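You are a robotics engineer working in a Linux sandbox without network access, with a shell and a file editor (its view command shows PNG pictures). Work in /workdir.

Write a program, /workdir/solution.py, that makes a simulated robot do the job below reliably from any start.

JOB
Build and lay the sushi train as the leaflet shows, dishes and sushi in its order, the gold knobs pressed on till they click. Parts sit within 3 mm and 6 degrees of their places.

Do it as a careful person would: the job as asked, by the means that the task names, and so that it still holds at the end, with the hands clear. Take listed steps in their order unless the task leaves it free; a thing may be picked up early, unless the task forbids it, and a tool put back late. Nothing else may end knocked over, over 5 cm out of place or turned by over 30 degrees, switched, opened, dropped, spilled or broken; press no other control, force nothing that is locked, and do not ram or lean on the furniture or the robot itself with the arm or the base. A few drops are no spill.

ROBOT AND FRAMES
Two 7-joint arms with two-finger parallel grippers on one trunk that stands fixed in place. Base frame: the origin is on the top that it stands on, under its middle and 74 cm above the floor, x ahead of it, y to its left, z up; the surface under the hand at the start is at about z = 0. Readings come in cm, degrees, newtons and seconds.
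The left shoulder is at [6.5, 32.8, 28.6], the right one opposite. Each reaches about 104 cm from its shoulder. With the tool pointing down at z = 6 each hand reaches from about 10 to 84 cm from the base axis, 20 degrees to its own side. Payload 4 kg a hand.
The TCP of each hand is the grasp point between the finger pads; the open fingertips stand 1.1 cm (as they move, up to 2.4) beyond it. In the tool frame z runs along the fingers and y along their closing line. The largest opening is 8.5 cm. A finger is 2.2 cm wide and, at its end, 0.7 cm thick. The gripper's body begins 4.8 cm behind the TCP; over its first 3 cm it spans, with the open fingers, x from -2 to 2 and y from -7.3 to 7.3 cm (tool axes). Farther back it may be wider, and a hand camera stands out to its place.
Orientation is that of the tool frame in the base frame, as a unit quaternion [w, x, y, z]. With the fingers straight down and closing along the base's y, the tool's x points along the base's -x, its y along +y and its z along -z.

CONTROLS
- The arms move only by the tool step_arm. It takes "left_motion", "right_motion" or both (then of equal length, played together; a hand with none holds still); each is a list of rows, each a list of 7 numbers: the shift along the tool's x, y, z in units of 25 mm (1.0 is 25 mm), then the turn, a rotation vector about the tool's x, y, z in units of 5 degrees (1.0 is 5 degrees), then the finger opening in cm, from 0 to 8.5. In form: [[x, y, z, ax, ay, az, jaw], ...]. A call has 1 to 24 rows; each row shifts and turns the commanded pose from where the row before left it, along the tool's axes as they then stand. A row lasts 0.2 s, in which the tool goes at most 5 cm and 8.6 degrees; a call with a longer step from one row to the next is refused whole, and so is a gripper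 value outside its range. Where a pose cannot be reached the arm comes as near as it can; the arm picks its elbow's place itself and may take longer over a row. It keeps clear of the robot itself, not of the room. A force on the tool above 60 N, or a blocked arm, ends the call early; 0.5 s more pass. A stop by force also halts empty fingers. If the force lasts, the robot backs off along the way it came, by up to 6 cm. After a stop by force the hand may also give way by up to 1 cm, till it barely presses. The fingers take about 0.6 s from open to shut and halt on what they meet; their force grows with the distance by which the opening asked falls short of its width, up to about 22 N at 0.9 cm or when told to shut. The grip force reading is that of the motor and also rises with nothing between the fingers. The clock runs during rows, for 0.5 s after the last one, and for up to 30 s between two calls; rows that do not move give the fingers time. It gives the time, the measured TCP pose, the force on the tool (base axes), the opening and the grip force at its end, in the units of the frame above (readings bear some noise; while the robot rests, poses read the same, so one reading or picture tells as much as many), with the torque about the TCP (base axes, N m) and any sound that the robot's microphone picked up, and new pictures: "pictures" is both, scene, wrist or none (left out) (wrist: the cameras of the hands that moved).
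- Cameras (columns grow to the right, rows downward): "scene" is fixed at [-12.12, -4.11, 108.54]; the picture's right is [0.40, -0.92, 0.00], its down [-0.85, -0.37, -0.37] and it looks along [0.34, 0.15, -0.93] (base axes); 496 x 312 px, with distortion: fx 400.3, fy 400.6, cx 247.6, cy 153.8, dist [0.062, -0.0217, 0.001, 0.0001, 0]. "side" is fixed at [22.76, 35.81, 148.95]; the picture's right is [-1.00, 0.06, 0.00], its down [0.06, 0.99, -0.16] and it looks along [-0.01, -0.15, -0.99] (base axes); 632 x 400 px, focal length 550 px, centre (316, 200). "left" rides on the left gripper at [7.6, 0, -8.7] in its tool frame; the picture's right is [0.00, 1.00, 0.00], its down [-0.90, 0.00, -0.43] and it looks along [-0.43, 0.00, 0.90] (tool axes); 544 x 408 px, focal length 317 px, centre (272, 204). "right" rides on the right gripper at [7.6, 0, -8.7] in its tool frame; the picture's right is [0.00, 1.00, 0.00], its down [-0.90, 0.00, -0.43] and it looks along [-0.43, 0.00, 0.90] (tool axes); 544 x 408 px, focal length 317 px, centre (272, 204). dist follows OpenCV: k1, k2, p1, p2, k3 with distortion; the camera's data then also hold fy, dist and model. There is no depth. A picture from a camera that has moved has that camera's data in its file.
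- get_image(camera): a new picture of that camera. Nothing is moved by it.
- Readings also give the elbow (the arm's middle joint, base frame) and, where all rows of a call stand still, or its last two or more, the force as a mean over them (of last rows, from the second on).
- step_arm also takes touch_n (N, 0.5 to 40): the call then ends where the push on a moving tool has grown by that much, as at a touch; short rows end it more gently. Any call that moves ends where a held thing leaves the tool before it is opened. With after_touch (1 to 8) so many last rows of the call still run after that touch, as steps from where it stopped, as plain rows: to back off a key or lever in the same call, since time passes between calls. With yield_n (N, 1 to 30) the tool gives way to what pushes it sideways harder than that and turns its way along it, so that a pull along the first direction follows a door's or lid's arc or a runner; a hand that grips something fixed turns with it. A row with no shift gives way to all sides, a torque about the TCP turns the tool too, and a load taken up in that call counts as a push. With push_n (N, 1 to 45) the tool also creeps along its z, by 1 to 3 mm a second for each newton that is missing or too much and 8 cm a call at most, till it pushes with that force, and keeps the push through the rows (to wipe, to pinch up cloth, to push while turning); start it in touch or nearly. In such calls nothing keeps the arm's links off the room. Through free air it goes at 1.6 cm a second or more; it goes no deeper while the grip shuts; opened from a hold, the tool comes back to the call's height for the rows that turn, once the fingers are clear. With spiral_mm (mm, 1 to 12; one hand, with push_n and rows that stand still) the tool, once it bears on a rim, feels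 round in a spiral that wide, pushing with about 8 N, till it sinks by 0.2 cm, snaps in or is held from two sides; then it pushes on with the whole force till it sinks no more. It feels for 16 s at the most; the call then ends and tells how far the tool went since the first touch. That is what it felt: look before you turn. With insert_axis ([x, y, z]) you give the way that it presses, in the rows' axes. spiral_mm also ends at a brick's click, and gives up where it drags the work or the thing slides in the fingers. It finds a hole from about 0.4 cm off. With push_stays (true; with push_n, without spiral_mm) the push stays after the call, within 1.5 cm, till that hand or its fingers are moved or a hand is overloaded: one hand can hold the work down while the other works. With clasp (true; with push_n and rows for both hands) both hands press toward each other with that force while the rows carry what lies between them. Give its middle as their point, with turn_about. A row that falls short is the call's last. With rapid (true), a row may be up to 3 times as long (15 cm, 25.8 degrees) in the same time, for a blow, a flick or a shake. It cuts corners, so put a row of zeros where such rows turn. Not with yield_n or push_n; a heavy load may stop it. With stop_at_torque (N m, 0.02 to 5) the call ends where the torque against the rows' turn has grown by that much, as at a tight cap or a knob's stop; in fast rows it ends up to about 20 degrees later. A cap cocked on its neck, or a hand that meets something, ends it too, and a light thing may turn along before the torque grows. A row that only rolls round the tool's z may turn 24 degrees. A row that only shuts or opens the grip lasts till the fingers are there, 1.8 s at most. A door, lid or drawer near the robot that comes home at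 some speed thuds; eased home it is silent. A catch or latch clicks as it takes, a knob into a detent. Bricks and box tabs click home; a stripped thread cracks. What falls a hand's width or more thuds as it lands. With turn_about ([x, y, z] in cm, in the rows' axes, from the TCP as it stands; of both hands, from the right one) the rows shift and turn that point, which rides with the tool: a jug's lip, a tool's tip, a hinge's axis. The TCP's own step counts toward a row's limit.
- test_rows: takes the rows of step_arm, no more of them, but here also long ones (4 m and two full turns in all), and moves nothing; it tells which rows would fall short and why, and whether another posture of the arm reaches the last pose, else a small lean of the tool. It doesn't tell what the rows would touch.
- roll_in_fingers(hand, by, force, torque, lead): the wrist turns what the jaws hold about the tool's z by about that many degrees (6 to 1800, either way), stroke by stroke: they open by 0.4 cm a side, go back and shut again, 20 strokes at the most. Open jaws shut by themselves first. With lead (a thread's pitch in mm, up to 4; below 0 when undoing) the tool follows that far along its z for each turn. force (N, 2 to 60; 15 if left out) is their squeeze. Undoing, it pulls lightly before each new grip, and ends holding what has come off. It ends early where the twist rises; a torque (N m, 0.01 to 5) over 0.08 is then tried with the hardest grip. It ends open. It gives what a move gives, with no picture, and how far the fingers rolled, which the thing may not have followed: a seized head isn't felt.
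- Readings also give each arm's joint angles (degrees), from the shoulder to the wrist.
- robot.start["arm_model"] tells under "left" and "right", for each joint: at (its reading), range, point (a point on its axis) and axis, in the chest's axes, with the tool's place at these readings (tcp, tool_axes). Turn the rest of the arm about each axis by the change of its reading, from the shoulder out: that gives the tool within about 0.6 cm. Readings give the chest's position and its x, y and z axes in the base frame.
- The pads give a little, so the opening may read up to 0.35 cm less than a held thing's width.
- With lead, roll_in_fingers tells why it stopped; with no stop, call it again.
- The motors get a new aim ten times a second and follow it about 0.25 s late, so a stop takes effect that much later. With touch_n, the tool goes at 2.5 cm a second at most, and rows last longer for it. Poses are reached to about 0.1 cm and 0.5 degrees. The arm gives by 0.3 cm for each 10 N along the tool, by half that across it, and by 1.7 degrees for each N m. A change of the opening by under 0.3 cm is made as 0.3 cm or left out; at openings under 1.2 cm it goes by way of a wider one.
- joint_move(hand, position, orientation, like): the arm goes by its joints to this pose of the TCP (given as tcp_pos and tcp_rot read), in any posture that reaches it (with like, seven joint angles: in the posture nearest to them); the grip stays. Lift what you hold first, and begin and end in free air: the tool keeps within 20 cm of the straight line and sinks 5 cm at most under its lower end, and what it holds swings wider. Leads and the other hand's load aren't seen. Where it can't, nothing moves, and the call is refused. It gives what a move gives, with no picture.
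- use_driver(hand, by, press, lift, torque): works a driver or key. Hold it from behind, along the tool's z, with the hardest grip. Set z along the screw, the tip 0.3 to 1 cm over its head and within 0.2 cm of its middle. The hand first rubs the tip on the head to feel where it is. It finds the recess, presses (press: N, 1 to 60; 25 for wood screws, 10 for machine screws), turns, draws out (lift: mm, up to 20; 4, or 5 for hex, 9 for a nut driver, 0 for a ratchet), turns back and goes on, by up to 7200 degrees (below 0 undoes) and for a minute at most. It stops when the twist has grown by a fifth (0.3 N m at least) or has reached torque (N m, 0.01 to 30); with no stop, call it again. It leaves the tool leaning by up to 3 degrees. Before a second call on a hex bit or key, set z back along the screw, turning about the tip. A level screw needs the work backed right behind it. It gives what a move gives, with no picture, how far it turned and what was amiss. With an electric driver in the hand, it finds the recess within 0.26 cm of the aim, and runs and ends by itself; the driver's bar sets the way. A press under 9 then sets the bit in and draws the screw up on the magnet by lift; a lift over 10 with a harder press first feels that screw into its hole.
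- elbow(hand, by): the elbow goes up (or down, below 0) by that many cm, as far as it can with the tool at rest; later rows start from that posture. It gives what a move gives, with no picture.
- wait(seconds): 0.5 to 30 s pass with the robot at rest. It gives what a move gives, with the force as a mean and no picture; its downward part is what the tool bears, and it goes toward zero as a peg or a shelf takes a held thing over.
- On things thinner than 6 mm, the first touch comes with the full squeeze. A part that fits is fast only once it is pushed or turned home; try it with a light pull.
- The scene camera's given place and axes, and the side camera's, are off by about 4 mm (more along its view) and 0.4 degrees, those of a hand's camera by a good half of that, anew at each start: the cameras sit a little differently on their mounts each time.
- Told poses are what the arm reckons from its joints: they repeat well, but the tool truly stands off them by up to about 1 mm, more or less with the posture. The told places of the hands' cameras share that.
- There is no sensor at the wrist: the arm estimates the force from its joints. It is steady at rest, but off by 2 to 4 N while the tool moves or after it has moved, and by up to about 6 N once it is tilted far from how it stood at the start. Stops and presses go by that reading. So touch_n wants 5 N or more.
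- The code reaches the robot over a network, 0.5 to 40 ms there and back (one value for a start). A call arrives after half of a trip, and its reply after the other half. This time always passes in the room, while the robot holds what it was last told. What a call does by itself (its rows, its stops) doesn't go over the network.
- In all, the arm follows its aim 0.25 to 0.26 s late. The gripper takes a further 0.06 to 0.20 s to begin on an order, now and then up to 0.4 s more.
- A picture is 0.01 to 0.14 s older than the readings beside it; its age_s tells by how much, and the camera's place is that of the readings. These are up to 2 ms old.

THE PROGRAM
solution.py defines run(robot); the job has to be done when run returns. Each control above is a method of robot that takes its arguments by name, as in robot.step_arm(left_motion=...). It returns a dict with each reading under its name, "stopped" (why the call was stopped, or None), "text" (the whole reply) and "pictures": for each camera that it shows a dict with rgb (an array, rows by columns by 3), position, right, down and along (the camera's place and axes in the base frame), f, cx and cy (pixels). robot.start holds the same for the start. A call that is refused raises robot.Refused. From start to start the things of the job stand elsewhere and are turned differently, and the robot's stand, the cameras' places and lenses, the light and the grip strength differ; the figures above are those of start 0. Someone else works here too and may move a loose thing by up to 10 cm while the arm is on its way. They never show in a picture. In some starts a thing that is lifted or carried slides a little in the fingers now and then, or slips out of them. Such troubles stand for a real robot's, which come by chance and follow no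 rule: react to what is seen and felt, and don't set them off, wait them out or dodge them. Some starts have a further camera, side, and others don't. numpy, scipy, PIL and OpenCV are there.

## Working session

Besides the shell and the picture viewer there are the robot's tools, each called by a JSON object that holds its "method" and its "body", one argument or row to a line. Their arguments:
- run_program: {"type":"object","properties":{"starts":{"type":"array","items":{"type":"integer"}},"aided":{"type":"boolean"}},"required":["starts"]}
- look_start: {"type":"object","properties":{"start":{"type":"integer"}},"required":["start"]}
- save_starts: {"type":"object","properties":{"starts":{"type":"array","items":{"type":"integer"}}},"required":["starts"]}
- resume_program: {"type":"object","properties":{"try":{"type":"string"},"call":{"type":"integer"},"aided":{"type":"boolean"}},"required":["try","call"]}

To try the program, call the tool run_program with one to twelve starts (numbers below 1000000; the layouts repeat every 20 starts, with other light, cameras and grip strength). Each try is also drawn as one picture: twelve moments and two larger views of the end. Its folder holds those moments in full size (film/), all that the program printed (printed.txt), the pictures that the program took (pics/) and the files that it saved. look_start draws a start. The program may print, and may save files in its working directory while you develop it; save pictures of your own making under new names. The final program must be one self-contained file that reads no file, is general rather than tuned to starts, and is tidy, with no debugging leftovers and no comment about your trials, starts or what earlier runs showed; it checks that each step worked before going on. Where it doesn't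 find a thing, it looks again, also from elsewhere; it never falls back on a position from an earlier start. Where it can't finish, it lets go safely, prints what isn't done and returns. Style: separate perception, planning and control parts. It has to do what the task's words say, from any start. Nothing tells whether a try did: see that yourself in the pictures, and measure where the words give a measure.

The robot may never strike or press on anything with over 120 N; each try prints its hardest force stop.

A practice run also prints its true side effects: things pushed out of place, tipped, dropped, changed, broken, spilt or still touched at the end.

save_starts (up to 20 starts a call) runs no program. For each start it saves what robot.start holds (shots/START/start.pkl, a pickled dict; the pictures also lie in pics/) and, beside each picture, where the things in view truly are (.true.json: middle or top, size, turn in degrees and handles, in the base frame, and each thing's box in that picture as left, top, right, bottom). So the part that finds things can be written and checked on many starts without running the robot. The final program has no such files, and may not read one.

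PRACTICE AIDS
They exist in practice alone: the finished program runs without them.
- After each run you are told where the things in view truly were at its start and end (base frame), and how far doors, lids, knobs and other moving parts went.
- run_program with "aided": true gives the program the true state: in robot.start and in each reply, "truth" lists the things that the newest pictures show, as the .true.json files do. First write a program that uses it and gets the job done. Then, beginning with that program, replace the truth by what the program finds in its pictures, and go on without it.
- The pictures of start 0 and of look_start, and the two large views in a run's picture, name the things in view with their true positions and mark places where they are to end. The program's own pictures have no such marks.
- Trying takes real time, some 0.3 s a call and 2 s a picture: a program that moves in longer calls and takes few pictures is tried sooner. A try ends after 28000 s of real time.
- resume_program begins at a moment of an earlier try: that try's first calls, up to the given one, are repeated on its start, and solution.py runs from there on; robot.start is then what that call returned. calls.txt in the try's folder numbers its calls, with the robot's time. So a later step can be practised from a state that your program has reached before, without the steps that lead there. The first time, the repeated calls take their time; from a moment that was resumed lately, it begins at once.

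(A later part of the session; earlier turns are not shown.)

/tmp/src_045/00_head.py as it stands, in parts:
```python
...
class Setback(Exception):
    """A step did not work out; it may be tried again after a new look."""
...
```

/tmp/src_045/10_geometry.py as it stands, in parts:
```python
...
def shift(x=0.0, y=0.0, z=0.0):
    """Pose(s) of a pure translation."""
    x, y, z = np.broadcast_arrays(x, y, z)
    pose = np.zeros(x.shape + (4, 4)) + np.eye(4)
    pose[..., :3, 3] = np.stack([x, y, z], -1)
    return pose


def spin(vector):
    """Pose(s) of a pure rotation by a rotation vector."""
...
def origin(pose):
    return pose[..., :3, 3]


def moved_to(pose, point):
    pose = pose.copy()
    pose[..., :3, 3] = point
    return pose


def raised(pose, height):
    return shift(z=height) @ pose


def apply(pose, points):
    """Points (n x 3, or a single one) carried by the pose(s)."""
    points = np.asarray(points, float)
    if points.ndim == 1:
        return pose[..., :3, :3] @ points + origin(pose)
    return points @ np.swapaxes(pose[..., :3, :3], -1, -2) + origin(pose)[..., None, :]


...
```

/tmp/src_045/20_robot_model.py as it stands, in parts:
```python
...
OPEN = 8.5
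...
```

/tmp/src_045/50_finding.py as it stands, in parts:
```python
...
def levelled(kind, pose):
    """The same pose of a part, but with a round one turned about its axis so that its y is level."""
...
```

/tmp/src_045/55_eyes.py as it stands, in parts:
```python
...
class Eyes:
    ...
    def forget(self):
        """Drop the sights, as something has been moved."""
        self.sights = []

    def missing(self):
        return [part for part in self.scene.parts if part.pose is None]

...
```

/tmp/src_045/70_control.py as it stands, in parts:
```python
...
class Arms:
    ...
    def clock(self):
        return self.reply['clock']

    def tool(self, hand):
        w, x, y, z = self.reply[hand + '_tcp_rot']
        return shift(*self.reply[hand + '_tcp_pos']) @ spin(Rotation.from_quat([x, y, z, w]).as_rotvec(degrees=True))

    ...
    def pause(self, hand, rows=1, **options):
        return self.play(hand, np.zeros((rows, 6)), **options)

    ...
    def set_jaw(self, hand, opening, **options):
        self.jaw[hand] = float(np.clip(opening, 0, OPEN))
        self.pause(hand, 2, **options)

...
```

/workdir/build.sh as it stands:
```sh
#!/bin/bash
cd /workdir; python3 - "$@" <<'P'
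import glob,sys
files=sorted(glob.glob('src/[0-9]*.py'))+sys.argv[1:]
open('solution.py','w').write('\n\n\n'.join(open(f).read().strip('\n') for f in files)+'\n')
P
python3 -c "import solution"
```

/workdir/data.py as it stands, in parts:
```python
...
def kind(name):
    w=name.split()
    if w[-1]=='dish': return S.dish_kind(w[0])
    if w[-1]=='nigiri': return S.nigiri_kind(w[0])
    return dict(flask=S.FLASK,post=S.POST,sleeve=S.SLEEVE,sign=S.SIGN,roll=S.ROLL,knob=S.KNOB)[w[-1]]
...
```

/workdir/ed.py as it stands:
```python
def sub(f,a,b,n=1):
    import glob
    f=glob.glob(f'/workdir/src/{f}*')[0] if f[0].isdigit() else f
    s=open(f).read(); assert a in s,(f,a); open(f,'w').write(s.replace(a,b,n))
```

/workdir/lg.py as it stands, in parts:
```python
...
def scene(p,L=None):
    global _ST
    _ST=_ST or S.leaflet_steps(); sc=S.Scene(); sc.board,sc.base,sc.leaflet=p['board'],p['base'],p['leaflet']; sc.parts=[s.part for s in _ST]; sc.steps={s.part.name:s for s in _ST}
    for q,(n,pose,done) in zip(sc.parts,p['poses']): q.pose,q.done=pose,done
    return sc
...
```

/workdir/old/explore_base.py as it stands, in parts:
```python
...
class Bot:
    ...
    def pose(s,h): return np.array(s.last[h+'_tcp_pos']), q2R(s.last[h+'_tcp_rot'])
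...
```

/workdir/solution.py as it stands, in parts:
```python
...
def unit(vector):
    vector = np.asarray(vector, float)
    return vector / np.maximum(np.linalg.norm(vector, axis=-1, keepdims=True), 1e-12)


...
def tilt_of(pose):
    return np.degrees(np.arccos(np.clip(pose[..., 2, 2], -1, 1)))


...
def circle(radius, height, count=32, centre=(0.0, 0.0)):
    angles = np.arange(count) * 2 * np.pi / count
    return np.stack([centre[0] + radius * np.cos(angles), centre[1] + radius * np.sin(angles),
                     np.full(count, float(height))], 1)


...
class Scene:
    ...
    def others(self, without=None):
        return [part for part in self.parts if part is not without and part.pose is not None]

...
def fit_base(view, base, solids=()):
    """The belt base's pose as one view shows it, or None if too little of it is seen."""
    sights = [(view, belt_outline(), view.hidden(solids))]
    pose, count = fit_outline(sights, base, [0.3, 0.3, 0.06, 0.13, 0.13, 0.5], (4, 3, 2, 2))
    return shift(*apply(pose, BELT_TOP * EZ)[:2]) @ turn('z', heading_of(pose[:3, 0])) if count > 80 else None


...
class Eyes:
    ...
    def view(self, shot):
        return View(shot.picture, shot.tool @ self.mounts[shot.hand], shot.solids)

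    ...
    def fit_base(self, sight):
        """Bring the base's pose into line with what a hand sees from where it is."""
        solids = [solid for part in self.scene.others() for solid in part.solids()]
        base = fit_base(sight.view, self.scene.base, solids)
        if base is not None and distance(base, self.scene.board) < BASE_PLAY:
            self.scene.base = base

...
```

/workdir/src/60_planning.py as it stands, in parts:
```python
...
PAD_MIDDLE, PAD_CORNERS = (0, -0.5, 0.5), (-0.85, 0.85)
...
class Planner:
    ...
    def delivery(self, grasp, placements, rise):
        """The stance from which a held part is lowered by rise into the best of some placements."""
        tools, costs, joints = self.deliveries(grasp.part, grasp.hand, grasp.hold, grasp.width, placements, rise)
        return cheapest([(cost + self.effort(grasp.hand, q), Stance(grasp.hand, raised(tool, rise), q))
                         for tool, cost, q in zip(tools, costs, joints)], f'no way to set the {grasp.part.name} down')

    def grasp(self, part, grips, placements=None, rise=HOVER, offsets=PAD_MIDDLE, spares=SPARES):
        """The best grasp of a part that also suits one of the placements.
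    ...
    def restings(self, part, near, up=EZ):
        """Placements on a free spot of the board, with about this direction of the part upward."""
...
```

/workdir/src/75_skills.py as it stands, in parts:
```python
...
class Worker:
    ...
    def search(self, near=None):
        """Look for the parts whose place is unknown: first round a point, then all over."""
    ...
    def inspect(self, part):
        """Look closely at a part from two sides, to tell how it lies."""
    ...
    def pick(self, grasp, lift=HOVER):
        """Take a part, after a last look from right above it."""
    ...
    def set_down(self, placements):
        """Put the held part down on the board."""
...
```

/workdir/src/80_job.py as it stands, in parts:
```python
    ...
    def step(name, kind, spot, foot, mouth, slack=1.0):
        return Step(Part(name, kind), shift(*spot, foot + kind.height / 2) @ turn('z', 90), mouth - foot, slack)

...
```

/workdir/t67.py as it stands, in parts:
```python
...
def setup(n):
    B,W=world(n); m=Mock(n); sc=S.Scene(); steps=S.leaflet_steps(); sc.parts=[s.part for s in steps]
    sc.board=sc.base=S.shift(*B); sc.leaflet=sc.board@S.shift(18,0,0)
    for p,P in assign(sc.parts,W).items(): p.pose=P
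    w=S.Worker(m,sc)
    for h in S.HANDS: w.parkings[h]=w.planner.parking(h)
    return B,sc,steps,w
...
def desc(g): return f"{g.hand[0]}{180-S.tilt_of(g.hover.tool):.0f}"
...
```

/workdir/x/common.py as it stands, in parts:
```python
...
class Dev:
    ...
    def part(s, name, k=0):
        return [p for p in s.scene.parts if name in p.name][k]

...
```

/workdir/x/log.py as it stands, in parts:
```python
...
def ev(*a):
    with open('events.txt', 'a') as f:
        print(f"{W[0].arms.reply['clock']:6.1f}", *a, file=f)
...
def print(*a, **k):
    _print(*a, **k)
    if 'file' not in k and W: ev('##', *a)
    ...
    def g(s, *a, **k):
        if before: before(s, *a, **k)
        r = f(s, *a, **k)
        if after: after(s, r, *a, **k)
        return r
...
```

```bash
cd /workdir && export OMP_NUM_THREADS=1 OPENBLAS_NUM_THREADS=1; python3 - <<'E'
from ed import sub
sub('60', "unit(circle(1.7, 1, 4))", "unit(circle(3.7, 1, 4))")
sub('55', '''        """Bring the base's pose into line with what a hand sees from where it is."""
        solids = [solid for part in self.scene.others() for solid in part.solids()]
        base = fit_base(sight.view, self.scene.base, solids)
''', '''        """Bring the base's pose into line with what a hand sees from where it is, unless it looks too flatly."""
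        solids = [solid for part in self.scene.others() for solid in part.solids()]
        base = fit_base(sight.view, self.scene.base, solids) if tilt_of(sight.view.camera) > 110 else None
''')
E
./build.sh; awk 'length>120' solution.py; timeout 500 python3 t67.py | grep dish; sed -n 58,100p runs/046_start1050/calls.txt | awk '{printf "%s:%s%s ", $1, $2, ($4=="joint_move"?"J":"")}'; sed -n '/^def levelled/,$p' src/50_finding.py
```

```text
red dish (180, 0, 0) ['r60>40 tilt 180>80', 'r60>40 tilt 180>80', 'r50>50 tilt 180>80']
58:154.2J 59:154.9 60:156.7 61:159.0 62:159.9 63:160.9 64:164.1 65:165.9 66:167.2 67:168.8 68:169.5 69:171.0J 70:172.9J 71:173.7 72:177.4J 73:178.1 74:181.1 75:183.1J 76:184.3J 77:185.0 78:186.3 79:188.9 80:190.2 81:190.9 82:192.5 83:194.0J 84:195.6 85:197.3J 86:198.0 87:200.3J 88:201.1 89:204.6J 90:205.4 91:210.1 92:212.3J 93:213.1 94:214.2 95:216.8 96:217.9 97:218.6 98:220.2 99:223.1J 100:225.3 def levelled(kind, pose):
    """The same pose of a part, but with a round one turned about its axis so that its y is level."""
    if kind.period:
        return pose
    tilt = tilt_of(pose)
    axis = -pose[:3, 2] if kind.flips and tilt > 135 else pose[:3, 2]
    heading = heading_of(axis) if tilt % 180 > 1e-3 else 0.0
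    return moved_to(turn('z', heading) @ turn('y', np.degrees(np.arccos(np.clip(axis[2], -1, 1)))), origin(pose))


def resting_poses(part, scene, view, pixel, mark):
    """The ways in which a part may rest, so that a point of it shows at a pixel; a long one may slope over an edge."""
    headings = np.arange(0, 360, 20 if part.radius < 3 else 4)
    found = []
    for rest, slope in product(part.kind.rests, (0,) if part.radius < 3 else (0, -8, 8)):
        turns = turn('z', headings if part.kind.period or np.linalg.norm(rest) % 180 else headings[:1])
        turns = turns @ turn('y', slope) @ spin(rest)
        offsets, drop = apply(turns, mark), apply(turns[0], part.hull)[:, 2].min()
        for level in (0.0, BOARD_TOP, DECK_TOP, BELT_TOP):
            poses = moved_to(turns, view.on_level(pixel, level - drop + offsets[:, 2]) - offsets)
            if slope:
                low, high = scene.level(apply(poses, np.outer((1, -1), spin(rest)[0, :3]) * slope * part.radius / 9)).T
                found.append(poses[(low == level) & (high > level)])
            else:
                borne = (scene.level(origin(poses)[:, None] + circle(0.7, 0, 8)) == level).any(1)
                found.append(poses[borne & (scene.level(origin(poses), 0.6) <= level)])
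    return np.concatenate(found)


def sightings(part, sights, scene, near=None):
    """Sets of resting poses, one for each spot of the sights where one of the part's marks may be seen."""
    frame, half, count = (scene.board, SEARCH_HALF, 8) if near is None else (shift(*near), part.radius + 3, 3)
    found = []
    for mark, paint, size in part.kind.marks:
        spots, kept = [], []
        for sight in sights:
            (values,), _ = sight.evidence([paint], scene.others(part))
            width = int(size * sight.view.focal / (sight.view.camera[2, 3] - 2)) | 1
            values = cv2.GaussianBlur(cv2.blur(values, (width, width)), (0, 0), 1 + width / 6)
            peaks = (values == cv2.dilate(values, np.ones((width + 8,) * 2))) & (values > 0.1 * SURE)
            pixels = np.argwhere(peaks)[:, ::-1] + 0.5
            spots += [(value, sight.view, pixel) for pixel, value in zip(pixels, values[peaks])]
        for _, view, pixel in sorted(spots, key=lambda spot: -spot[0]):
            place = view.on_level(pixel, 2.5)
            if (len(kept) < count and (np.abs(apply(inverse(frame), place)[:2]) < half).all()
                    and all(np.linalg.norm(place - earlier) > 1.5 for earlier in kept)):
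                kept.append(place)
                found.append(resting_poses(part, scene, view, pixel, mark))
    return [poses for poses in found if len(poses)]


def overlap(match, other):
    """Whether two matches take up the same space."""
    if distance(match.pose, other.pose) > match.part.radius + other.part.radius:
        return False
    points = apply(other.pose, other.part.rough.points)
    return clearance(placed(match.pose, match.part.kind.solids), points, 0.0, 1.0) < 0.3


def candidates(part, sights, scene, near=None):
    """Matches for a part, near a point or anywhere in the sights; posts are looked for in their holders first."""
    matches = []
    for x, y in HOLDERS if part.kind is POST else ():
        pose = scene.board @ shift(x, y, BOARD_TOP + POST.height / 2)
        if all(distance(pose, other.pose) > 1 for other in scene.others(part)):
            match = Judge(part, sights, scene, origin(pose)).refine(pose, FLAT * 0.15, part.rough, 4)
            matches.append(match._replace(quality=match.quality + 0.1))
    if not any(match.quality > FOUND for match in matches):
        for poses in sightings(part, sights, scene, near):
            places = origin(poses)
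            centre = (places.min(0) + places.max(0)) / 2
            judge = Judge(part, sights, scene, centre, 1.5 + np.abs(places - centre).max())
            matches.append(max(judge.grown_from(poses), key=merit))
    doubts = [sum(distance(match.pose, pose) < 2 for pose in part.ruled_out) for match in matches]
    return [match._replace(quality=match.quality * 0.6 ** doubt) for match, doubt in zip(matches, doubts)
            if match.quality > FAINT and match.claim > 0.04 * match.area
            and clearance(scene.room() + TRUNK + MOUNTS, apply(match.pose, part.hull)) > -0.5]


def best_choice(matches):
    """The strongest set of matches in which no part occurs twice and no two share a spot."""
    clashes = [np.isin(np.arange(len(matches)), (i, j)) for i, j in combinations(range(len(matches)), 2)
               if matches[i].part is matches[j].part or overlap(matches[i], matches[j])]
    if not clashes:
        return matches
    choice = milp([-strength(match) for match in matches], constraints=(clashes, 0, 1), integrality=1, bounds=(0, 1))
    return [match for match, chosen in zip(matches, choice.x) if chosen > 0.5]


def find_parts(parts, sights, scene, least):
    """Give poses to the parts that the sights show.

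    Each round is helped by the clear finds before it. Flask and roll, which look alike, are left to the last.
    """
    for bar in (0.55, 0.45, least):
        matches = [match for part in parts if part.pose is None for match in candidates(part, sights, scene)]
        for match in best_choice([match for match in matches if match.quality > min(least, FOUND)]):
            if match.quality > bar and (bar == least or match.part.kind not in (FLASK, ROLL)):
                accept(match, False)


def accept(match, inspected):
    part = match.part
    part.pose, part.quality, part.inspected = levelled(part.kind, match.pose), match.quality, inspected


def rivals_of(match, sights, scene):
    """Matches of other parts for the same spot that are clearer than those for wherever else they were seen."""
    for part in scene.parts:
        if not part.done and part.kind is not match.part.kind:
            for found in candidates(part, sights, scene, origin(match.pose)):
                clearer = part.pose is None or (distance(part.pose, found.pose) > 1.5 and found.quality > part.quality)
                if clearer and found.quality > FOUND and overlap(match, found):
                    yield found


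def inspect_part(part, sights, scene):
    """The exact match of a part at about the place where it is believed to be, however it may lie there."""
    judge, view = Judge(part, sights, scene, origin(part.pose), 3.0), sights[-1].view
    groups = [resting_poses(part, scene, view, view.project(origin(part.pose)), np.zeros(3))]
    groups += sightings(part, sights, scene, origin(part.pose)) if part.radius > 3 else []
    groups = [poses[distance(poses, part.pose) < 3] for poses in groups]
    matches = sorted((match for poses in groups if len(poses) for match in judge.grown_from(poses, 3)), key=merit)
    return max(map(judge.polished, [part.pose] + [match.pose for match in matches[-4:]]), key=merit)
```

```bash
cd /workdir && cat > x/upset.py <<'E'
def _true(w, part):
    w.arms.pause(w.last_hand, pictures='wrist')
    key = {'post': 'post', 'roll': 'roll'}.get(part.kind.name, part.name.split()[0])
    return [(t['centre'], t['tilt']) for t in w.arms.reply.get('truth') or [] if key in t['name'] and 'sleeve' not in t['name'] and 'knob' not in t['name']]
def _upset(w, part, ways, lift=0.0):
    for way in ways:
        for _ in range(4):
            if w.eyes.missing(): w.search(origin(w.arms.tool(w.last_hand)))
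            try:
                w.inspect(part); break
            except Setback as s: ev('upset', s)
        base = w.planner.restings(part, origin(part.pose), unit(np.array(way, float)))
        def pl(hold):
            t, c = base(hold); return (raised(t, lift) if len(t) else t), c
        grips = part.kind.grips if tilt_of(part.pose) < 45 else [g._replace(frame=shift()) for g in part.kind.grips]
        w.pick(w.planner.grasp(part, grips, pl, offsets=PAD_MIDDLE + PAD_CORNERS))
        w.set_down(pl)
    ev('UPSET', part.name, _true(w, part))
    part.pose = None; w.eyes.forget(); w.search(origin(w.arms.tool(w.last_hand)))
_co2 = carry_out
def carry_out(w, step):
    p = step.part
    plan = {'left post': ([(1, 0, 1.2)], 0), 'right post': ([(1, 0, 1.2)], 0), 'red dish': ([(1, 0, -0.75)], 7.0), 'white dish': ([(1, 0, -0.75)], 7.0),
            'egg sushi': ([(0, 1, 0), (0, 0.01, -1)], 0), 'roll sushi': ([(1, 0, 0), (0.01, 0, -1)], 0)}.get(p.name)
    if plan:
        try:
            if tilt_of(p.pose) < 1: _upset(w, p, *plan)
        except Setback as s: print('upset failed', p.name, s)
        t = w.arms.clock()
        try: _co2(w, step)
        except Setback as s: print('FAILED', s)
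        print(p.name, 'took', round(w.arms.clock() - t), _true(w, p))
    if p.name == 'roll sushi': raise Setback('enough')
E
./build.sh x/log.py x/upset.py && echo ok
```

```text
ok
```

{"method": "run_program", "body": {
  "starts": [160,168,175,166],
  "aided": true
}}

```text
start 160: the program ran to its end; ended at 608 s after 303 calls; force stops 0; side effects: none; picture: runs/047_start160/film.png
truly, at the start (base frame, cm): mini soy flask middle [22.0, 12.5, 3.5], turned 50.0 degrees; sign post middle [36.8, 40.5, 7.1], turned -90.0 degrees; red post sleeve middle [40.2, 43.0, 3.2], turned 179.0 degrees; sign post middle [36.8, 34.3, 7.1], turned -90.0 degrees; red post sleeve middle [33.7, 44.8, 3.2], turned 67.0 degrees; slip-on sushi sign middle [46.1, 43.0, 4.0], turned -104.0 degrees; red footed dish middle [31.9, -26.0, 2.4], turned 104.0 degrees; egg nigiri middle [38.8, -21.7, 2.5], turned -145.0 degrees; blue footed dish middle [17.5, -0.4, 1.1], turned -70.0 degrees; carrot nigiri middle [46.7, -7.0, 2.5], turned 169.0 degrees; white footed dish middle [37.8, -14.7, 2.4], turned -131.0 degrees; seaweed roll middle [48.4, -28.8, 2.5], turned -65.0 degrees; green footed dish middle [24.3, -14.0, 2.4], turned -7.0 degrees; beetroot nigiri middle [43.9, -16.0, 2.5], turned -13.0 degrees; black footed dish middle [18.1, -18.9, 1.7], turned -149.0 degrees; cucumber nigiri middle [43.5, -28.9, 2.5], turned 76.0 degrees
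truly, at the end (base frame, cm): mini soy flask middle [22.0, 12.5, 3.5], turned 50.0 degrees; sign post middle [33.8, 13.8, 11.1], turned -106.0 degrees; red post sleeve middle [40.2, 43.0, 3.2], turned 179.0 degrees; sign post middle [33.8, -1.8, 11.1], turned -118.0 degrees; red post sleeve middle [33.7, 44.8, 3.2], turned 67.0 degrees; slip-on sushi sign middle [46.1, 43.0, 4.0], turned -104.0 degrees; red footed dish middle [33.8, 18.8, 6.9], turned -151.0 degrees; egg nigiri middle [33.9, 18.7, 7.8], turned -90.0 degrees; blue footed dish middle [17.5, -0.4, 1.1], turned -70.0 degrees; carrot nigiri middle [46.7, -7.0, 2.5], turned 169.0 degrees; white footed dish middle [28.7, 6.1, 6.9], turned -46.0 degrees; seaweed roll middle [28.5, 6.0, 7.8], turned -24.0 degrees; green footed dish middle [24.3, -14.0, 2.4], turned -7.0 degrees; beetroot nigiri middle [43.9, -16.0, 2.5], turned -14.0 degrees; black footed dish middle [18.1, -18.9, 1.7], turned -151.0 degrees; cucumber nigiri middle [43.5, -28.9, 2.5], turned 76.0 degrees
upset failed left post no way to set the left post down
left post took 49 [([33.8, 13.8, 11.1], 0), ([36.8, 34.3, 7.1], 0)]
upset failed right post no way to set the right post down
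right post took 51 [([33.8, 13.8, 11.1], 0), ([33.8, -1.8, 11.1], 0)]
upset failed red dish no way to set the red dish down
red dish took 48 [([33.8, 18.8, 6.9], 0)]
upset failed white dish no way to set the white dish down
white dish took 47 [([28.7, 6.1, 6.9], 0)]
upset failed egg sushi no way to grasp the egg sushi
egg sushi took 74 [([33.9, 18.7, 7.8], 0)]
upset failed roll sushi no way to set the roll sushi down
roll sushi took 46 [([28.5, 6.0, 7.8], 0)]
giving up: Setback('enough')
not done: soy flask, left sleeve, right sleeve, sign, left knob, right knob, blue dish, green dish, black dish, carrot sushi, beetroot sushi, cucumber sushi

start 168: the program ran to its end; ended at 575 s after 278 calls; force stops 0; side effects: none; picture: runs/047_start168/film.png
truly, at the start (base frame, cm): mini soy flask middle [9.1, 11.1, 1.8], turned 13.0 degrees; sign post middle [36.8, 30.5, 7.1], turned -90.0 degrees; red post sleeve middle [47.5, 19.1, 3.2], turned 81.0 degrees; sign post middle [36.8, 24.3, 7.1], turned -90.0 degrees; red post sleeve middle [41.0, 27.2, 3.2], turned -167.0 degrees; slip-on sushi sign middle [46.0, 34.2, 4.0], turned -77.0 degrees; red footed dish middle [45.1, -39.6, 2.4], turned -73.0 degrees; egg nigiri middle [32.0, -35.8, 2.5], turned -174.0 degrees; blue footed dish middle [20.0, -40.8, 2.4], turned 97.0 degrees; carrot nigiri middle [46.4, -20.4, 2.5], turned -162.0 degrees; white footed dish middle [36.8, -24.0, 2.4], turned -30.0 degrees; seaweed roll middle [47.6, -29.1, 2.5], turned -52.0 degrees; green footed dish middle [22.3, -20.6, 2.4], turned 91.0 degrees; beetroot nigiri middle [45.2, -24.5, 2.5], turned -55.0 degrees; black footed dish middle [28.3, -25.1, 2.4], turned 51.0 degrees; cucumber nigiri middle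 [43.3, -28.9, 2.5], turned -99.0 degrees
truly, at the end (base frame, cm): mini soy flask middle [9.1, 11.1, 1.8], turned 13.0 degrees; sign post middle [33.8, -11.8, 11.1], turned -135.0 degrees; red post sleeve middle [47.5, 19.1, 3.2], turned 81.0 degrees; sign post middle [33.8, 3.8, 11.1], turned -90.0 degrees; red post sleeve middle [41.0, 27.2, 3.2], turned -167.0 degrees; slip-on sushi sign middle [46.0, 34.2, 4.0], turned -77.0 degrees; red footed dish middle [33.8, 8.7, 6.9], turned 2.0 degrees; egg nigiri middle [33.8, 8.8, 7.8], turned -90.0 degrees; blue footed dish middle [20.0, -40.8, 2.4], turned 97.0 degrees; carrot nigiri middle [46.4, -20.4, 2.5], turned -162.0 degrees; white footed dish middle [28.6, -4.1, 6.9], turned 0.0 degrees; seaweed roll middle [28.6, -4.0, 7.8], turned -20.0 degrees; green footed dish middle [22.3, -20.6, 2.4], turned 91.0 degrees; beetroot nigiri middle [45.2, -24.5, 2.5], turned -55.0 degrees; black footed dish middle [28.3, -25.1, 2.4], turned 51.0 degrees; cucumber nigiri middle [43.3, -28.9, 2.5], turned -99.0 degrees
upset failed left post no way to set the left post down
left post took 42 [([36.8, 30.5, 7.1], 0), ([33.8, 3.8, 11.1], 0)]
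upset failed right post no way to set the right post down
right post took 44 [([33.8, -11.8, 11.1], 0), ([33.8, 3.8, 11.1], 0)]
upset failed red dish no way to set the red dish down
red dish took 63 [([33.8, 8.7, 6.9], 0)]
upset failed white dish no way to set the white dish down
white dish took 43 [([28.6, -4.1, 6.9], 0)]
upset failed egg sushi no way to set the egg sushi down
egg sushi took 47 [([33.8, 8.8, 7.8], 0)]
upset failed roll sushi no way to set the roll sushi down
roll sushi took 50 [([28.6, -4.0, 7.8], 0)]
giving up: Setback('enough')
not done: soy flask, left sleeve, right sleeve, sign, left knob, right knob, blue dish, green dish, black dish, carrot sushi, beetroot sushi, cucumber sushi

start 175: the program ran to its end; ended at 629 s after 308 calls; force stops 0; side effects: none; picture: runs/047_start175/film.png
truly, at the start (base frame, cm): mini soy flask middle [20.5, 6.7, 3.5], turned 30.0 degrees; sign post middle [36.8, 30.5, 7.1], turned -90.0 degrees; red post sleeve middle [29.0, 25.6, 3.2], turned -142.0 degrees; sign post middle [36.8, 24.3, 7.1], turned -90.0 degrees; red post sleeve middle [38.1, 34.0, 3.2], turned -116.0 degrees; slip-on sushi sign middle [47.5, 29.7, 4.0], turned -84.0 degrees; red footed dish middle [34.0, -44.3, 1.1], turned -160.0 degrees; egg nigiri middle [48.0, -36.1, 2.5], turned -110.0 degrees; blue footed dish middle [20.1, -7.8, 2.4], turned -55.0 degrees; carrot nigiri middle [47.7, 1.3, 2.5], turned 13.0 degrees; white footed dish middle [32.8, -24.5, 2.4], turned -90.0 degrees; seaweed roll middle [48.0, -41.5, 2.5], turned 87.0 degrees; green footed dish middle [27.2, -41.1, 2.4], turned -102.0 degrees; beetroot nigiri middle [43.9, -13.3, 2.5], turned 126.0 degrees; black footed dish middle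 [21.6, -28.9, 2.4], turned 115.0 degrees; cucumber nigiri middle [36.6, -38.9, 2.5], turned 156.0 degrees
truly, at the end (base frame, cm): mini soy flask middle [20.5, 6.7, 3.5], turned 30.0 degrees; sign post middle [33.8, 3.8, 11.1], turned 151.0 degrees; red post sleeve middle [29.0, 25.6, 3.2], turned -142.0 degrees; sign post middle [33.8, -11.8, 11.1], turned -120.0 degrees; red post sleeve middle [38.1, 34.0, 3.2], turned -116.0 degrees; slip-on sushi sign middle [47.5, 29.7, 4.0], turned -84.0 degrees; red footed dish middle [33.8, 8.8, 6.9], turned -8.0 degrees; egg nigiri middle [33.7, 8.8, 7.8], turned 90.0 degrees; blue footed dish middle [20.1, -7.8, 2.4], turned -55.0 degrees; carrot nigiri middle [47.7, 1.3, 2.5], turned 13.0 degrees; white footed dish middle [28.6, -4.0, 6.9], turned -45.0 degrees; seaweed roll middle [28.6, -3.9, 7.8], turned -123.0 degrees; green footed dish middle [27.2, -41.1, 2.4], turned -102.0 degrees; beetroot nigiri middle [43.9, -13.3, 2.5], turned 126.0 degrees; black footed dish middle [21.6, -28.9, 2.4], turned 115.0 degrees; cucumber nigiri middle [36.6, -38.9, 2.5], turned 156.0 degrees
upset failed left post no way to set the left post down
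left post took 47 [([33.8, 3.8, 11.1], 0), ([36.8, 24.3, 7.1], 0)]
upset failed right post no way to set the right post down
right post took 43 [([33.8, 3.8, 11.1], 0), ([33.8, -11.8, 11.1], 0)]
red dish took 77 [([33.8, 8.8, 6.9], 0)]
upset failed white dish no way to set the white dish down
white dish took 46 [([28.6, -4.0, 6.9], 0)]
upset failed egg sushi no way to grasp the egg sushi
egg sushi took 66 [([33.7, 8.8, 7.8], 0)]
upset failed roll sushi no way to set the roll sushi down
roll sushi took 58 [([28.6, -3.9, 7.8], 0)]
giving up: Setback('enough')
not done: soy flask, left sleeve, right sleeve, sign, left knob, right knob, blue dish, green dish, black dish, carrot sushi, beetroot sushi, cucumber sushi

start 166: the program ran to its end; ended at 606 s after 301 calls; force stops 0; side effects: none; picture: runs/047_start166/film.png
truly, at the start (base frame, cm): mini soy flask middle [28.7, 20.5, 3.5], turned -112.0 degrees; sign post middle [36.8, 25.5, 7.1], turned -90.0 degrees; red post sleeve middle [33.7, 16.1, 3.2], turned -113.0 degrees; sign post middle [36.8, 19.3, 7.1], turned -90.0 degrees; red post sleeve middle [33.7, 20.1, 3.2], turned 37.0 degrees; slip-on sushi sign middle [47.2, 21.0, 4.0], turned -132.0 degrees; red footed dish middle [46.8, -38.4, 2.4], turned 60.0 degrees; egg nigiri middle [47.5, -45.4, 2.5], turned -53.0 degrees; blue footed dish middle [19.0, -30.9, 2.4], turned 139.0 degrees; carrot nigiri middle [46.1, -20.0, 2.5], turned 154.0 degrees; white footed dish middle [33.1, -31.2, 2.4], turned 21.0 degrees; seaweed roll middle [41.6, -43.8, 2.5], turned -4.0 degrees; green footed dish middle [23.5, -46.0, 2.4], turned -4.0 degrees; beetroot nigiri middle [45.6, -7.7, 2.5], turned 151.0 degrees; black footed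 dish middle [18.1, -22.9, 1.7], turned -81.0 degrees; cucumber nigiri middle [30.2, -46.4, 2.5], turned 163.0 degrees
truly, at the end (base frame, cm): mini soy flask middle [28.7, 20.5, 3.5], turned -112.0 degrees; sign post middle [33.8, -1.2, 11.1], turned -136.0 degrees; red post sleeve middle [33.7, 16.1, 3.2], turned -113.0 degrees; sign post middle [33.8, -16.8, 11.1], turned -150.0 degrees; red post sleeve middle [33.7, 20.1, 3.2], turned 37.0 degrees; slip-on sushi sign middle [47.2, 21.0, 4.0], turned -132.0 degrees; red footed dish middle [33.9, 3.7, 6.9], turned -135.0 degrees; egg nigiri middle [33.8, 3.7, 7.8], turned 90.0 degrees; blue footed dish middle [19.0, -30.9, 2.4], turned 139.0 degrees; carrot nigiri middle [46.1, -20.0, 2.5], turned 154.0 degrees; white footed dish middle [28.7, -8.9, 6.9], turned -69.0 degrees; seaweed roll middle [28.5, -9.1, 7.8], turned 11.0 degrees; green footed dish middle [23.5, -46.0, 2.4], turned -4.0 degrees; beetroot nigiri middle [45.6, -7.7, 2.5], turned 151.0 degrees; black footed dish middle [18.1, -22.9, 1.7], turned -79.0 degrees; cucumber nigiri middle [30.2, -46.4, 2.5], turned 163.0 degrees
upset failed left post no way to set the left post down
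left post took 45 [([33.8, -1.2, 11.1], 0), ([36.8, 19.3, 7.1], 0)]
upset failed right post no way to set the right post down
right post took 45 [([33.8, -1.2, 11.1], 0), ([33.8, -16.8, 11.1], 0)]
upset failed red dish no way to set the red dish down
red dish took 50 [([33.9, 3.7, 6.9], 0)]
upset failed white dish no way to set the white dish down
white dish took 49 [([28.7, -8.9, 6.9], 0)]
upset failed egg sushi no way to grasp the egg sushi
egg sushi took 77 [([33.8, 3.7, 7.8], 0)]
upset failed roll sushi no way to set the roll sushi down
roll sushi took 46 [([28.5, -9.1, 7.8], 0)]
giving up: Setback('enough')
not done: soy flask, left sleeve, right sleeve, sign, left knob, right knob, blue dish, green dish, black dish, carrot sushi, beetroot sushi, cucumber sushi
```

```bash
cd /workdir; grep -A14 "UPSET" runs/047_start175/events.txt | cut -c1-170; cat > x/upset.py <<'E'
def _true(w, part):
    w.arms.pause(w.last_hand, pictures='wrist')
    key = {'post': 'post', 'roll': 'roll'}.get(part.kind.name, part.name.split()[0])
    return [(t['centre'], t['tilt']) for t in w.arms.reply.get('truth') or [] if key in t['name'] and 'sleeve' not in t['name'] and 'knob' not in t['name']]
def _tipping(w, part, angle, lift, only=None):
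    near, cur, cache = origin(part.pose), part.pose[2, :3], {}
    def pl(hold):
        outs = []
        for s in (1, -1):
            up = Rotation.from_rotvec(s * angle * hold[1, :3], degrees=True).apply(cur)
            if only is not None and up[2] > only: continue
            k = tuple(up.round(2))
            if k not in cache: cache[k] = w.planner.restings(part, near, up)
            outs.append(cache[k](hold))
        outs = [o for o in outs if len(o[0])]
        if not outs: return np.zeros((0, 4, 4)), np.zeros(0)
        return raised(np.concatenate([o[0] for o in outs]), lift), np.concatenate([o[1] for o in outs])
    return pl
def _plan(w, part, angle, lift, only=None):
    pl = _tipping(w, part, angle, lift, only)
    grips = part.kind.grips if tilt_of(part.pose) < 45 else [g._replace(frame=shift()) for g in part.kind.grips]
    return w.planner.grasp(part, grips, pl, offsets=PAD_MIDDLE + PAD_CORNERS), pl
def _upset(w, part, ways):
    for way in ways:
        for _ in range(4):
            if w.eyes.missing(): w.search(origin(w.arms.tool(w.last_hand)))
            try:
                w.inspect(part); break
            except Setback as s: ev('upset', s)
        g, pl = _plan(w, part, *way)
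        w.pick(g); w.set_down(pl)
    w.arms.set_jaw(w.last_hand, OPEN)
    print('UPSET', part.name, _true(w, part))
    part.pose = None; w.eyes.forget(); w.search(origin(w.arms.tool(w.last_hand)))
PLANS = {'left post': [(50, 0)], 'right post': [(50, 0)], 'red dish': [(130, 6.5)], 'white dish': [(130, 6.5)],
         'egg sushi': [(90, 0), (90, 0, -0.9)], 'roll sushi': [(90, 0), (90, 0, -0.9)]}
_co2 = carry_out
def carry_out(w, step):
    p = step.part
    if p.name in PLANS:
        try:
            if tilt_of(p.pose) < 1: _upset(w, p, PLANS[p.name])
        except Setback as s: print('upset failed', p.name, s)
        t = w.arms.clock()
        try: _co2(w, step)
        except Setback as s: print('FAILED', s)
        print(p.name, 'took', round(w.arms.clock() - t), _true(w, p))
    if p.name == 'roll sushi': raise Setback('enough')
E
./build.sh x/upset.py; export OMP_NUM_THREADS=1 OPENBLAS_NUM_THREADS=1; cat > t69.py <<'E'
from t67 import *
B,sc,steps,w=setup(15)
for st in steps:
    p=st.part
    for way in S.PLANS.get(p.name,[]):
        t=time.time()
        try:
            g,pl=S._plan(w,p,*way); d=w.planner.delivery(g,pl,5); P=S.raised(d.tool,-5)@g.hold
            print(p.name,desc(g),f'>{180-S.tilt_of(d.tool):.0f} tilt {S.tilt_of(P):.0f}',f'{time.time()-t:.0f}s',flush=True)
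            if len(S.PLANS[p.name])>1:
                R=P[:3,:3]; u=np.round(R[2]); u=u/np.linalg.norm(u); rv=np.cross(R@u,[0,0,1]); Q=S.spin(np.degrees(rv))@S.moved_to(P,[0,0,0])
                p.pose=S.levelled(p.kind,S.shift(*P[:2,3],1.7-S.apply(Q,p.hull)[:,2].min())@Q)
        except S.NoWay as e: print(p.name,e)
E
timeout 300 python3 t69.py
```

```text
left post l20 >30 tilt 50 4s
right post l20 >30 tilt 50 5s
red dish no way to grasp the red dish
white dish r60 >60 tilt 120 7s
egg sushi r40 >40 tilt 80 3s
egg sushi r50 >30 tilt 170 1s
roll sushi r50 >30 tilt 80 4s
roll sushi r61 >20 tilt 170 2s
```

```bash
cd /workdir && ./build.sh x/log.py x/upset.py && echo ok
```

```text
ok
```

{"method": "run_program", "body": {
  "starts": [180,188,195,186],
  "aided": true
}}

```text
start 180: the program ran to its end; ended at 1043 s after 561 calls; force stops 0; side effects: none; picture: runs/048_start180/film.png
truly, at the start (base frame, cm): mini soy flask middle [22.0, 12.5, 3.5], turned 50.0 degrees; sign post middle [36.8, 40.5, 7.1], turned -90.0 degrees; red post sleeve middle [40.2, 43.0, 3.2], turned 179.0 degrees; sign post middle [36.8, 34.3, 7.1], turned -90.0 degrees; red post sleeve middle [33.7, 44.8, 3.2], turned 67.0 degrees; slip-on sushi sign middle [46.1, 43.0, 4.0], turned -104.0 degrees; red footed dish middle [31.9, -26.0, 2.4], turned 104.0 degrees; egg nigiri middle [38.8, -21.7, 2.5], turned -145.0 degrees; blue footed dish middle [17.5, -0.4, 1.1], turned -70.0 degrees; carrot nigiri middle [46.7, -7.0, 2.5], turned 169.0 degrees; white footed dish middle [37.8, -14.7, 2.4], turned -131.0 degrees; seaweed roll middle [48.4, -28.8, 2.5], turned -65.0 degrees; green footed dish middle [24.3, -14.0, 2.4], turned -7.0 degrees; beetroot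 nigiri middle [43.9, -16.0, 2.5], turned -13.0 degrees; black footed dish middle [18.1, -18.9, 1.7], turned -149.0 degrees; cucumber nigiri middle [43.5, -28.9, 2.5], turned 76.0 degrees
truly, at the end (base frame, cm): mini soy flask middle [22.0, 12.5, 3.5], turned 50.0 degrees; sign post middle [33.8, -1.8, 11.1], turned -134.0 degrees; red post sleeve middle [40.2, 43.0, 3.2], turned 179.0 degrees; sign post middle [33.8, 13.8, 11.1], turned -125.0 degrees; red post sleeve middle [33.7, 44.8, 3.2], turned 67.0 degrees; slip-on sushi sign middle [46.1, 43.0, 4.0], turned -104.0 degrees; red footed dish middle [33.8, 18.7, 6.9], turned -140.0 degrees; egg nigiri middle [36.9, -23.3, 2.8], turned -91.0 degrees; blue footed dish middle [17.5, -0.4, 1.1], turned -70.0 degrees; carrot nigiri middle [46.7, -7.0, 2.5], turned 169.0 degrees; white footed dish middle [28.7, 6.1, 6.9], turned -108.0 degrees; seaweed roll middle [28.5, 6.0, 7.8], turned -127.0 degrees; green footed dish middle [24.3, -14.0, 2.4], turned -7.0 degrees; black footed dish middle [18.1, -18.9, 1.7], turned -151.0 degrees; cucumber nigiri middle [43.4, -28.8, 2.5], turned 77.0 degrees; gold post knob middle [46.1, 6.5, 2.8], turned 110.0 degrees
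UPSET left post [([27.7, 28.4, 2.2], 90), ([36.8, 34.3, 7.1], 0)]
left post took 41 [([27.7, 28.4, 2.2], 90), ([33.8, 13.8, 11.1], 0)]
right post took 46 [([33.8, -1.8, 11.1], 0), ([33.8, 13.8, 11.1], 0)]
UPSET red dish [([28.2, -23.5, 2.4], 180)]
red dish: the red dish does not go into its place
red dish: the red dish has slipped out of the fingers
red dish took 111 [([33.8, 18.7, 6.9], 0)]
UPSET white dish [([27.7, -27.4, 2.4], 0)]
white dish took 38 [([28.7, 6.1, 6.9], 0)]
upset failed egg sushi no way to grasp the egg sushi
egg sushi: the fingers missed the egg sushi
egg sushi: the fingers missed the egg sushi
egg sushi: the fingers missed the egg sushi
egg sushi: the fingers missed the egg sushi
egg sushi: the fingers missed the egg sushi
egg sushi: the fingers missed the egg sushi
egg sushi: the fingers missed the egg sushi
egg sushi: the fingers missed the egg sushi
egg sushi: the fingers missed the egg sushi
egg sushi: the fingers missed the egg sushi
FAILED the egg sushi could not be put in its place
egg sushi took 306 [([36.9, -23.3, 2.8], 85)]
upset failed roll sushi no way to grasp the roll sushi
roll sushi took 113 [([28.5, 6.0, 7.8], 0)]
giving up: Setback('enough')
not done: soy flask, left sleeve, right sleeve, sign, left knob, right knob, blue dish, green dish, black dish, egg sushi, carrot sushi, beetroot sushi, cucumber sushi

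start 188: the program ran to its end; ended at 1242 s after 570 calls; force stops 0; side effects: none; picture: runs/048_start188/film.png
truly, at the start (base frame, cm): mini soy flask middle [9.1, 11.1, 1.8], turned 13.0 degrees; sign post middle [36.8, 30.5, 7.1], turned -90.0 degrees; red post sleeve middle [47.5, 19.1, 3.2], turned 81.0 degrees; sign post middle [36.8, 24.3, 7.1], turned -90.0 degrees; red post sleeve middle [41.0, 27.2, 3.2], turned -167.0 degrees; slip-on sushi sign middle [46.0, 34.2, 4.0], turned -77.0 degrees; red footed dish middle [45.1, -39.6, 2.4], turned -73.0 degrees; egg nigiri middle [32.0, -35.8, 2.5], turned -174.0 degrees; blue footed dish middle [20.0, -40.8, 2.4], turned 97.0 degrees; carrot nigiri middle [46.4, -20.4, 2.5], turned -162.0 degrees; white footed dish middle [36.8, -24.0, 2.4], turned -30.0 degrees; seaweed roll middle [47.6, -29.1, 2.5], turned -51.0 degrees; green footed dish middle [22.3, -20.6, 2.4], turned 91.0 degrees; beetroot nigiri middle [45.2, -24.5, 2.5], turned -55.0 degrees; black footed dish middle [28.3, -25.1, 2.4], turned 51.0 degrees; cucumber nigiri middle [43.3, -28.9, 2.5], turned -99.0 degrees
truly, at the end (base frame, cm): mini soy flask middle [9.1, 11.1, 1.8], turned 13.0 degrees; sign post middle [33.8, 3.8, 11.1], turned -137.0 degrees; red post sleeve middle [47.5, 19.1, 3.2], turned 81.0 degrees; sign post middle [33.8, -11.8, 11.1], turned 168.0 degrees; red post sleeve middle [41.0, 27.2, 3.2], turned -167.0 degrees; slip-on sushi sign middle [46.0, 34.2, 4.0], turned -77.0 degrees; red footed dish middle [33.8, 8.8, 6.9], turned -75.0 degrees; egg nigiri middle [33.8, 8.7, 7.8], turned 90.0 degrees; blue footed dish middle [20.0, -40.8, 2.4], turned 97.0 degrees; carrot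 nigiri middle [46.4, -20.4, 2.5], turned -162.0 degrees; white footed dish middle [28.6, -3.9, 6.9], turned -68.0 degrees; seaweed roll middle [28.6, -3.9, 7.8], turned 11.0 degrees; green footed dish middle [22.3, -20.6, 2.4], turned 91.0 degrees; beetroot nigiri middle [45.2, -24.5, 2.5], turned -55.0 degrees; black footed dish middle [28.3, -25.1, 2.4], turned 51.0 degrees; cucumber nigiri middle [43.3, -28.9, 2.5], turned -99.0 degrees
UPSET left post [([27.6, 28.2, 2.2], 90), ([36.8, 24.3, 7.1], 0)]
left post took 86 [([33.8, 3.8, 11.1], 0), ([36.8, 24.3, 7.1], 0)]
upset failed right post the right post has slipped out of the fingers
right post took 55 [([33.8, 3.8, 11.1], 0), ([33.8, -11.8, 11.1], 0)]
UPSET red dish [([44.9, -37.5, 2.4], 180)]
red dish took 98 [([33.8, 8.8, 6.9], 0)]
UPSET white dish [([43.4, -41.8, 2.4], 0)]
white dish took 37 [([28.6, -3.9, 6.9], 0)]
UPSET egg sushi [([32.9, -35.4, 2.5], 180)]
egg sushi: the egg sushi has slid in the fingers
egg sushi took 193 [([33.8, 8.7, 7.8], 0)]
UPSET roll sushi [([45.0, -39.2, 2.5], 180)]
roll sushi took 159 [([28.6, -3.9, 7.8], 0)]
giving up: Setback('enough')
not done: soy flask, left sleeve, right sleeve, sign, left knob, right knob, blue dish, green dish, black dish, carrot sushi, beetroot sushi, cucumber sushi

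start 195: the program ran to its end; ended at 768 s after 387 calls; force stops 0; side effects: none; picture: runs/048_start195/film.png
truly, at the start (base frame, cm): mini soy flask middle [20.5, 6.7, 3.5], turned 30.0 degrees; sign post middle [36.8, 30.5, 7.1], turned -90.0 degrees; red post sleeve middle [29.0, 25.6, 3.2], turned -142.0 degrees; sign post middle [36.8, 24.3, 7.1], turned -90.0 degrees; red post sleeve middle [38.1, 34.0, 3.2], turned -116.0 degrees; slip-on sushi sign middle [47.5, 29.7, 4.0], turned -84.0 degrees; red footed dish middle [34.0, -44.3, 1.1], turned -160.0 degrees; egg nigiri middle [48.0, -36.1, 2.5], turned -110.0 degrees; blue footed dish middle [20.1, -7.8, 2.4], turned -55.0 degrees; carrot nigiri middle [47.7, 1.3, 2.5], turned 13.0 degrees; white footed dish middle [32.8, -24.5, 2.4], turned -90.0 degrees; seaweed roll middle [48.0, -41.5, 2.5], turned 87.0 degrees; green footed dish middle [27.2, -41.1, 2.4], turned -102.0 degrees; beetroot nigiri middle [43.9, -13.3, 2.5], turned 126.0 degrees; black footed dish middle [21.6, -28.9, 2.4], turned 115.0 degrees; cucumber nigiri middle [36.6, -38.9, 2.5], turned 156.0 degrees
truly, at the end (base frame, cm): mini soy flask middle [20.5, 6.7, 3.5], turned 30.0 degrees; sign post middle [33.8, 3.8, 11.1], turned -165.0 degrees; red post sleeve middle [29.0, 25.6, 3.2], turned -142.0 degrees; sign post middle [33.8, -11.8, 11.1], turned 167.0 degrees; red post sleeve middle [38.1, 34.0, 3.2], turned -116.0 degrees; slip-on sushi sign middle [47.5, 29.7, 4.0], turned -84.0 degrees; red footed dish middle [33.8, 8.7, 6.9], turned -99.0 degrees; egg nigiri middle [33.8, 8.8, 7.8], turned -90.0 degrees; blue footed dish middle [20.1, -7.8, 2.4], turned -55.0 degrees; carrot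 nigiri middle [47.7, 1.3, 2.5], turned 13.0 degrees; white footed dish middle [28.6, -4.0, 6.9], turned 165.0 degrees; seaweed roll middle [28.6, -3.9, 7.8], turned -79.0 degrees; green footed dish middle [27.2, -41.1, 2.4], turned -102.0 degrees; beetroot nigiri middle [43.9, -13.3, 2.5], turned 126.0 degrees; black footed dish middle [21.6, -28.9, 2.4], turned 115.0 degrees; cucumber nigiri middle [36.6, -38.9, 2.5], turned 156.0 degrees
UPSET left post [([36.8, 30.5, 7.1], 0), ([28.5, 17.7, 2.2], 90)]
left post took 38 [([33.8, 3.8, 11.1], 0), ([28.5, 17.7, 2.2], 90)]
right post took 45 [([33.8, 3.8, 11.1], 0), ([33.8, -11.8, 11.1], 0)]
red dish took 77 [([33.8, 8.7, 6.9], 0)]
UPSET white dish [([44.5, -26.0, 2.4], 0)]
white dish took 36 [([28.6, -4.0, 6.9], 0)]
UPSET egg sushi []
egg sushi took 122 [([33.8, 8.8, 7.8], 0)]
UPSET roll sushi [([44.9, -33.0, 2.5], 180)]
roll sushi took 39 [([28.6, -3.9, 7.8], 180)]
giving up: Setback('enough')
not done: soy flask, left sleeve, right sleeve, sign, left knob, right knob, blue dish, green dish, black dish, carrot sushi, beetroot sushi, cucumber sushi

start 186: the program ran to its end; ended at 2580 s after 972 calls; force stops 0; side effects: none; picture: runs/048_start186/film.png
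truly, at the start (base frame, cm): mini soy flask middle [28.7, 20.5, 3.5], turned -112.0 degrees; sign post middle [36.8, 25.5, 7.1], turned -90.0 degrees; red post sleeve middle [33.7, 16.1, 3.2], turned -113.0 degrees; sign post middle [36.8, 19.3, 7.1], turned -90.0 degrees; red post sleeve middle [33.7, 20.1, 3.2], turned 37.0 degrees; slip-on sushi sign middle [47.2, 21.0, 4.0], turned -132.0 degrees; red footed dish middle [46.8, -38.4, 2.4], turned 60.0 degrees; egg nigiri middle [47.5, -45.4, 2.5], turned -53.0 degrees; blue footed dish middle [19.0, -30.9, 2.4], turned 139.0 degrees; carrot nigiri middle [46.1, -20.0, 2.5], turned 154.0 degrees; white footed dish middle [33.1, -31.2, 2.4], turned 21.0 degrees; seaweed roll middle [41.6, -43.8, 2.5], turned -4.0 degrees; green footed dish middle [23.5, -46.0, 2.4], turned -4.0 degrees; beetroot nigiri middle [45.6, -7.7, 2.5], turned 151.0 degrees; black footed dish middle [18.1, -22.9, 1.7], turned -81.0 degrees; cucumber nigiri middle [30.2, -46.4, 2.5], turned 163.0 degrees
truly, at the end (base frame, cm): mini soy flask middle [28.7, 20.5, 3.5], turned -112.0 degrees; sign post middle [31.5, -16.9, 7.7], turned 99.0 degrees; red post sleeve middle [33.8, 16.1, 3.2], turned -113.0 degrees; sign post middle [33.8, -1.2, 11.1], turned -90.0 degrees; red post sleeve middle [33.7, 20.1, 3.2], turned 37.0 degrees; slip-on sushi sign middle [47.2, 21.0, 4.0], turned -132.0 degrees; red footed dish middle [33.7, 3.7, 6.9], turned -165.0 degrees; blue footed dish middle [19.0, -30.9, 2.4], turned 139.0 degrees; carrot nigiri middle [46.1, -20.0, 2.5], turned 154.0 degrees; white footed dish middle [28.6, -9.0, 6.9], turned -87.0 degrees; green footed dish middle [23.5, -46.0, 2.4], turned -4.0 degrees; beetroot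 nigiri middle [45.6, -7.7, 2.5], turned 151.0 degrees; black footed dish middle [18.1, -22.9, 1.7], turned -79.0 degrees; cucumber nigiri middle [30.2, -46.4, 2.5], turned 163.0 degrees; gold post knob middle [47.8, 10.2, 2.8], turned 96.0 degrees; gold post knob middle [33.9, 10.0, 2.8], turned 163.0 degrees
UPSET left post [([27.9, 13.3, 2.2], 90), ([36.8, 19.3, 7.1], 0)]
left post took 38 [([27.9, 13.3, 2.2], 90), ([33.8, -1.2, 11.1], 0)]
right post: the right post has slipped out of the fingers
right post: the right post has slipped out of the fingers
right post: the right post is not where it was seen
right post: the right post is not found
right post: the right post is not where it was seen
right post: the right post is not found
FAILED the right post could not be put in its place
right post took 1064 [([31.7, -16.9, 7.8], 103), ([33.8, -1.2, 11.1], 0)]
UPSET red dish [([45.6, -35.7, 2.4], 180)]
red dish took 94 [([33.8, 3.8, 6.9], 0)]
UPSET white dish [([32.9, -35.9, 2.4], 180)]
white dish: the white dish does not go into its place
white dish: the white dish does not go into its place
white dish: the white dish does not go into its place
white dish took 297 [([28.6, -9.0, 6.9], 0)]
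upset failed egg sushi no way to grasp the egg sushi
egg sushi: the fingers missed the egg sushi
egg sushi: the fingers missed the egg sushi
egg sushi: the fingers missed the egg sushi
egg sushi: the fingers missed the egg sushi
egg sushi took 202 [([33.9, 3.7, 7.8], 0)]
UPSET roll sushi [([44.8, -44.0, 2.5], 180)]
roll sushi: the roll sushi is not where it was seen
roll sushi took 142 [([28.5, -9.0, 7.8], 0)]
giving up: Setback('enough')
not done: soy flask, right post, left sleeve, right sleeve, sign, left knob, right knob, blue dish, green dish, black dish, carrot sushi, beetroot sushi, cucumber sushi
```

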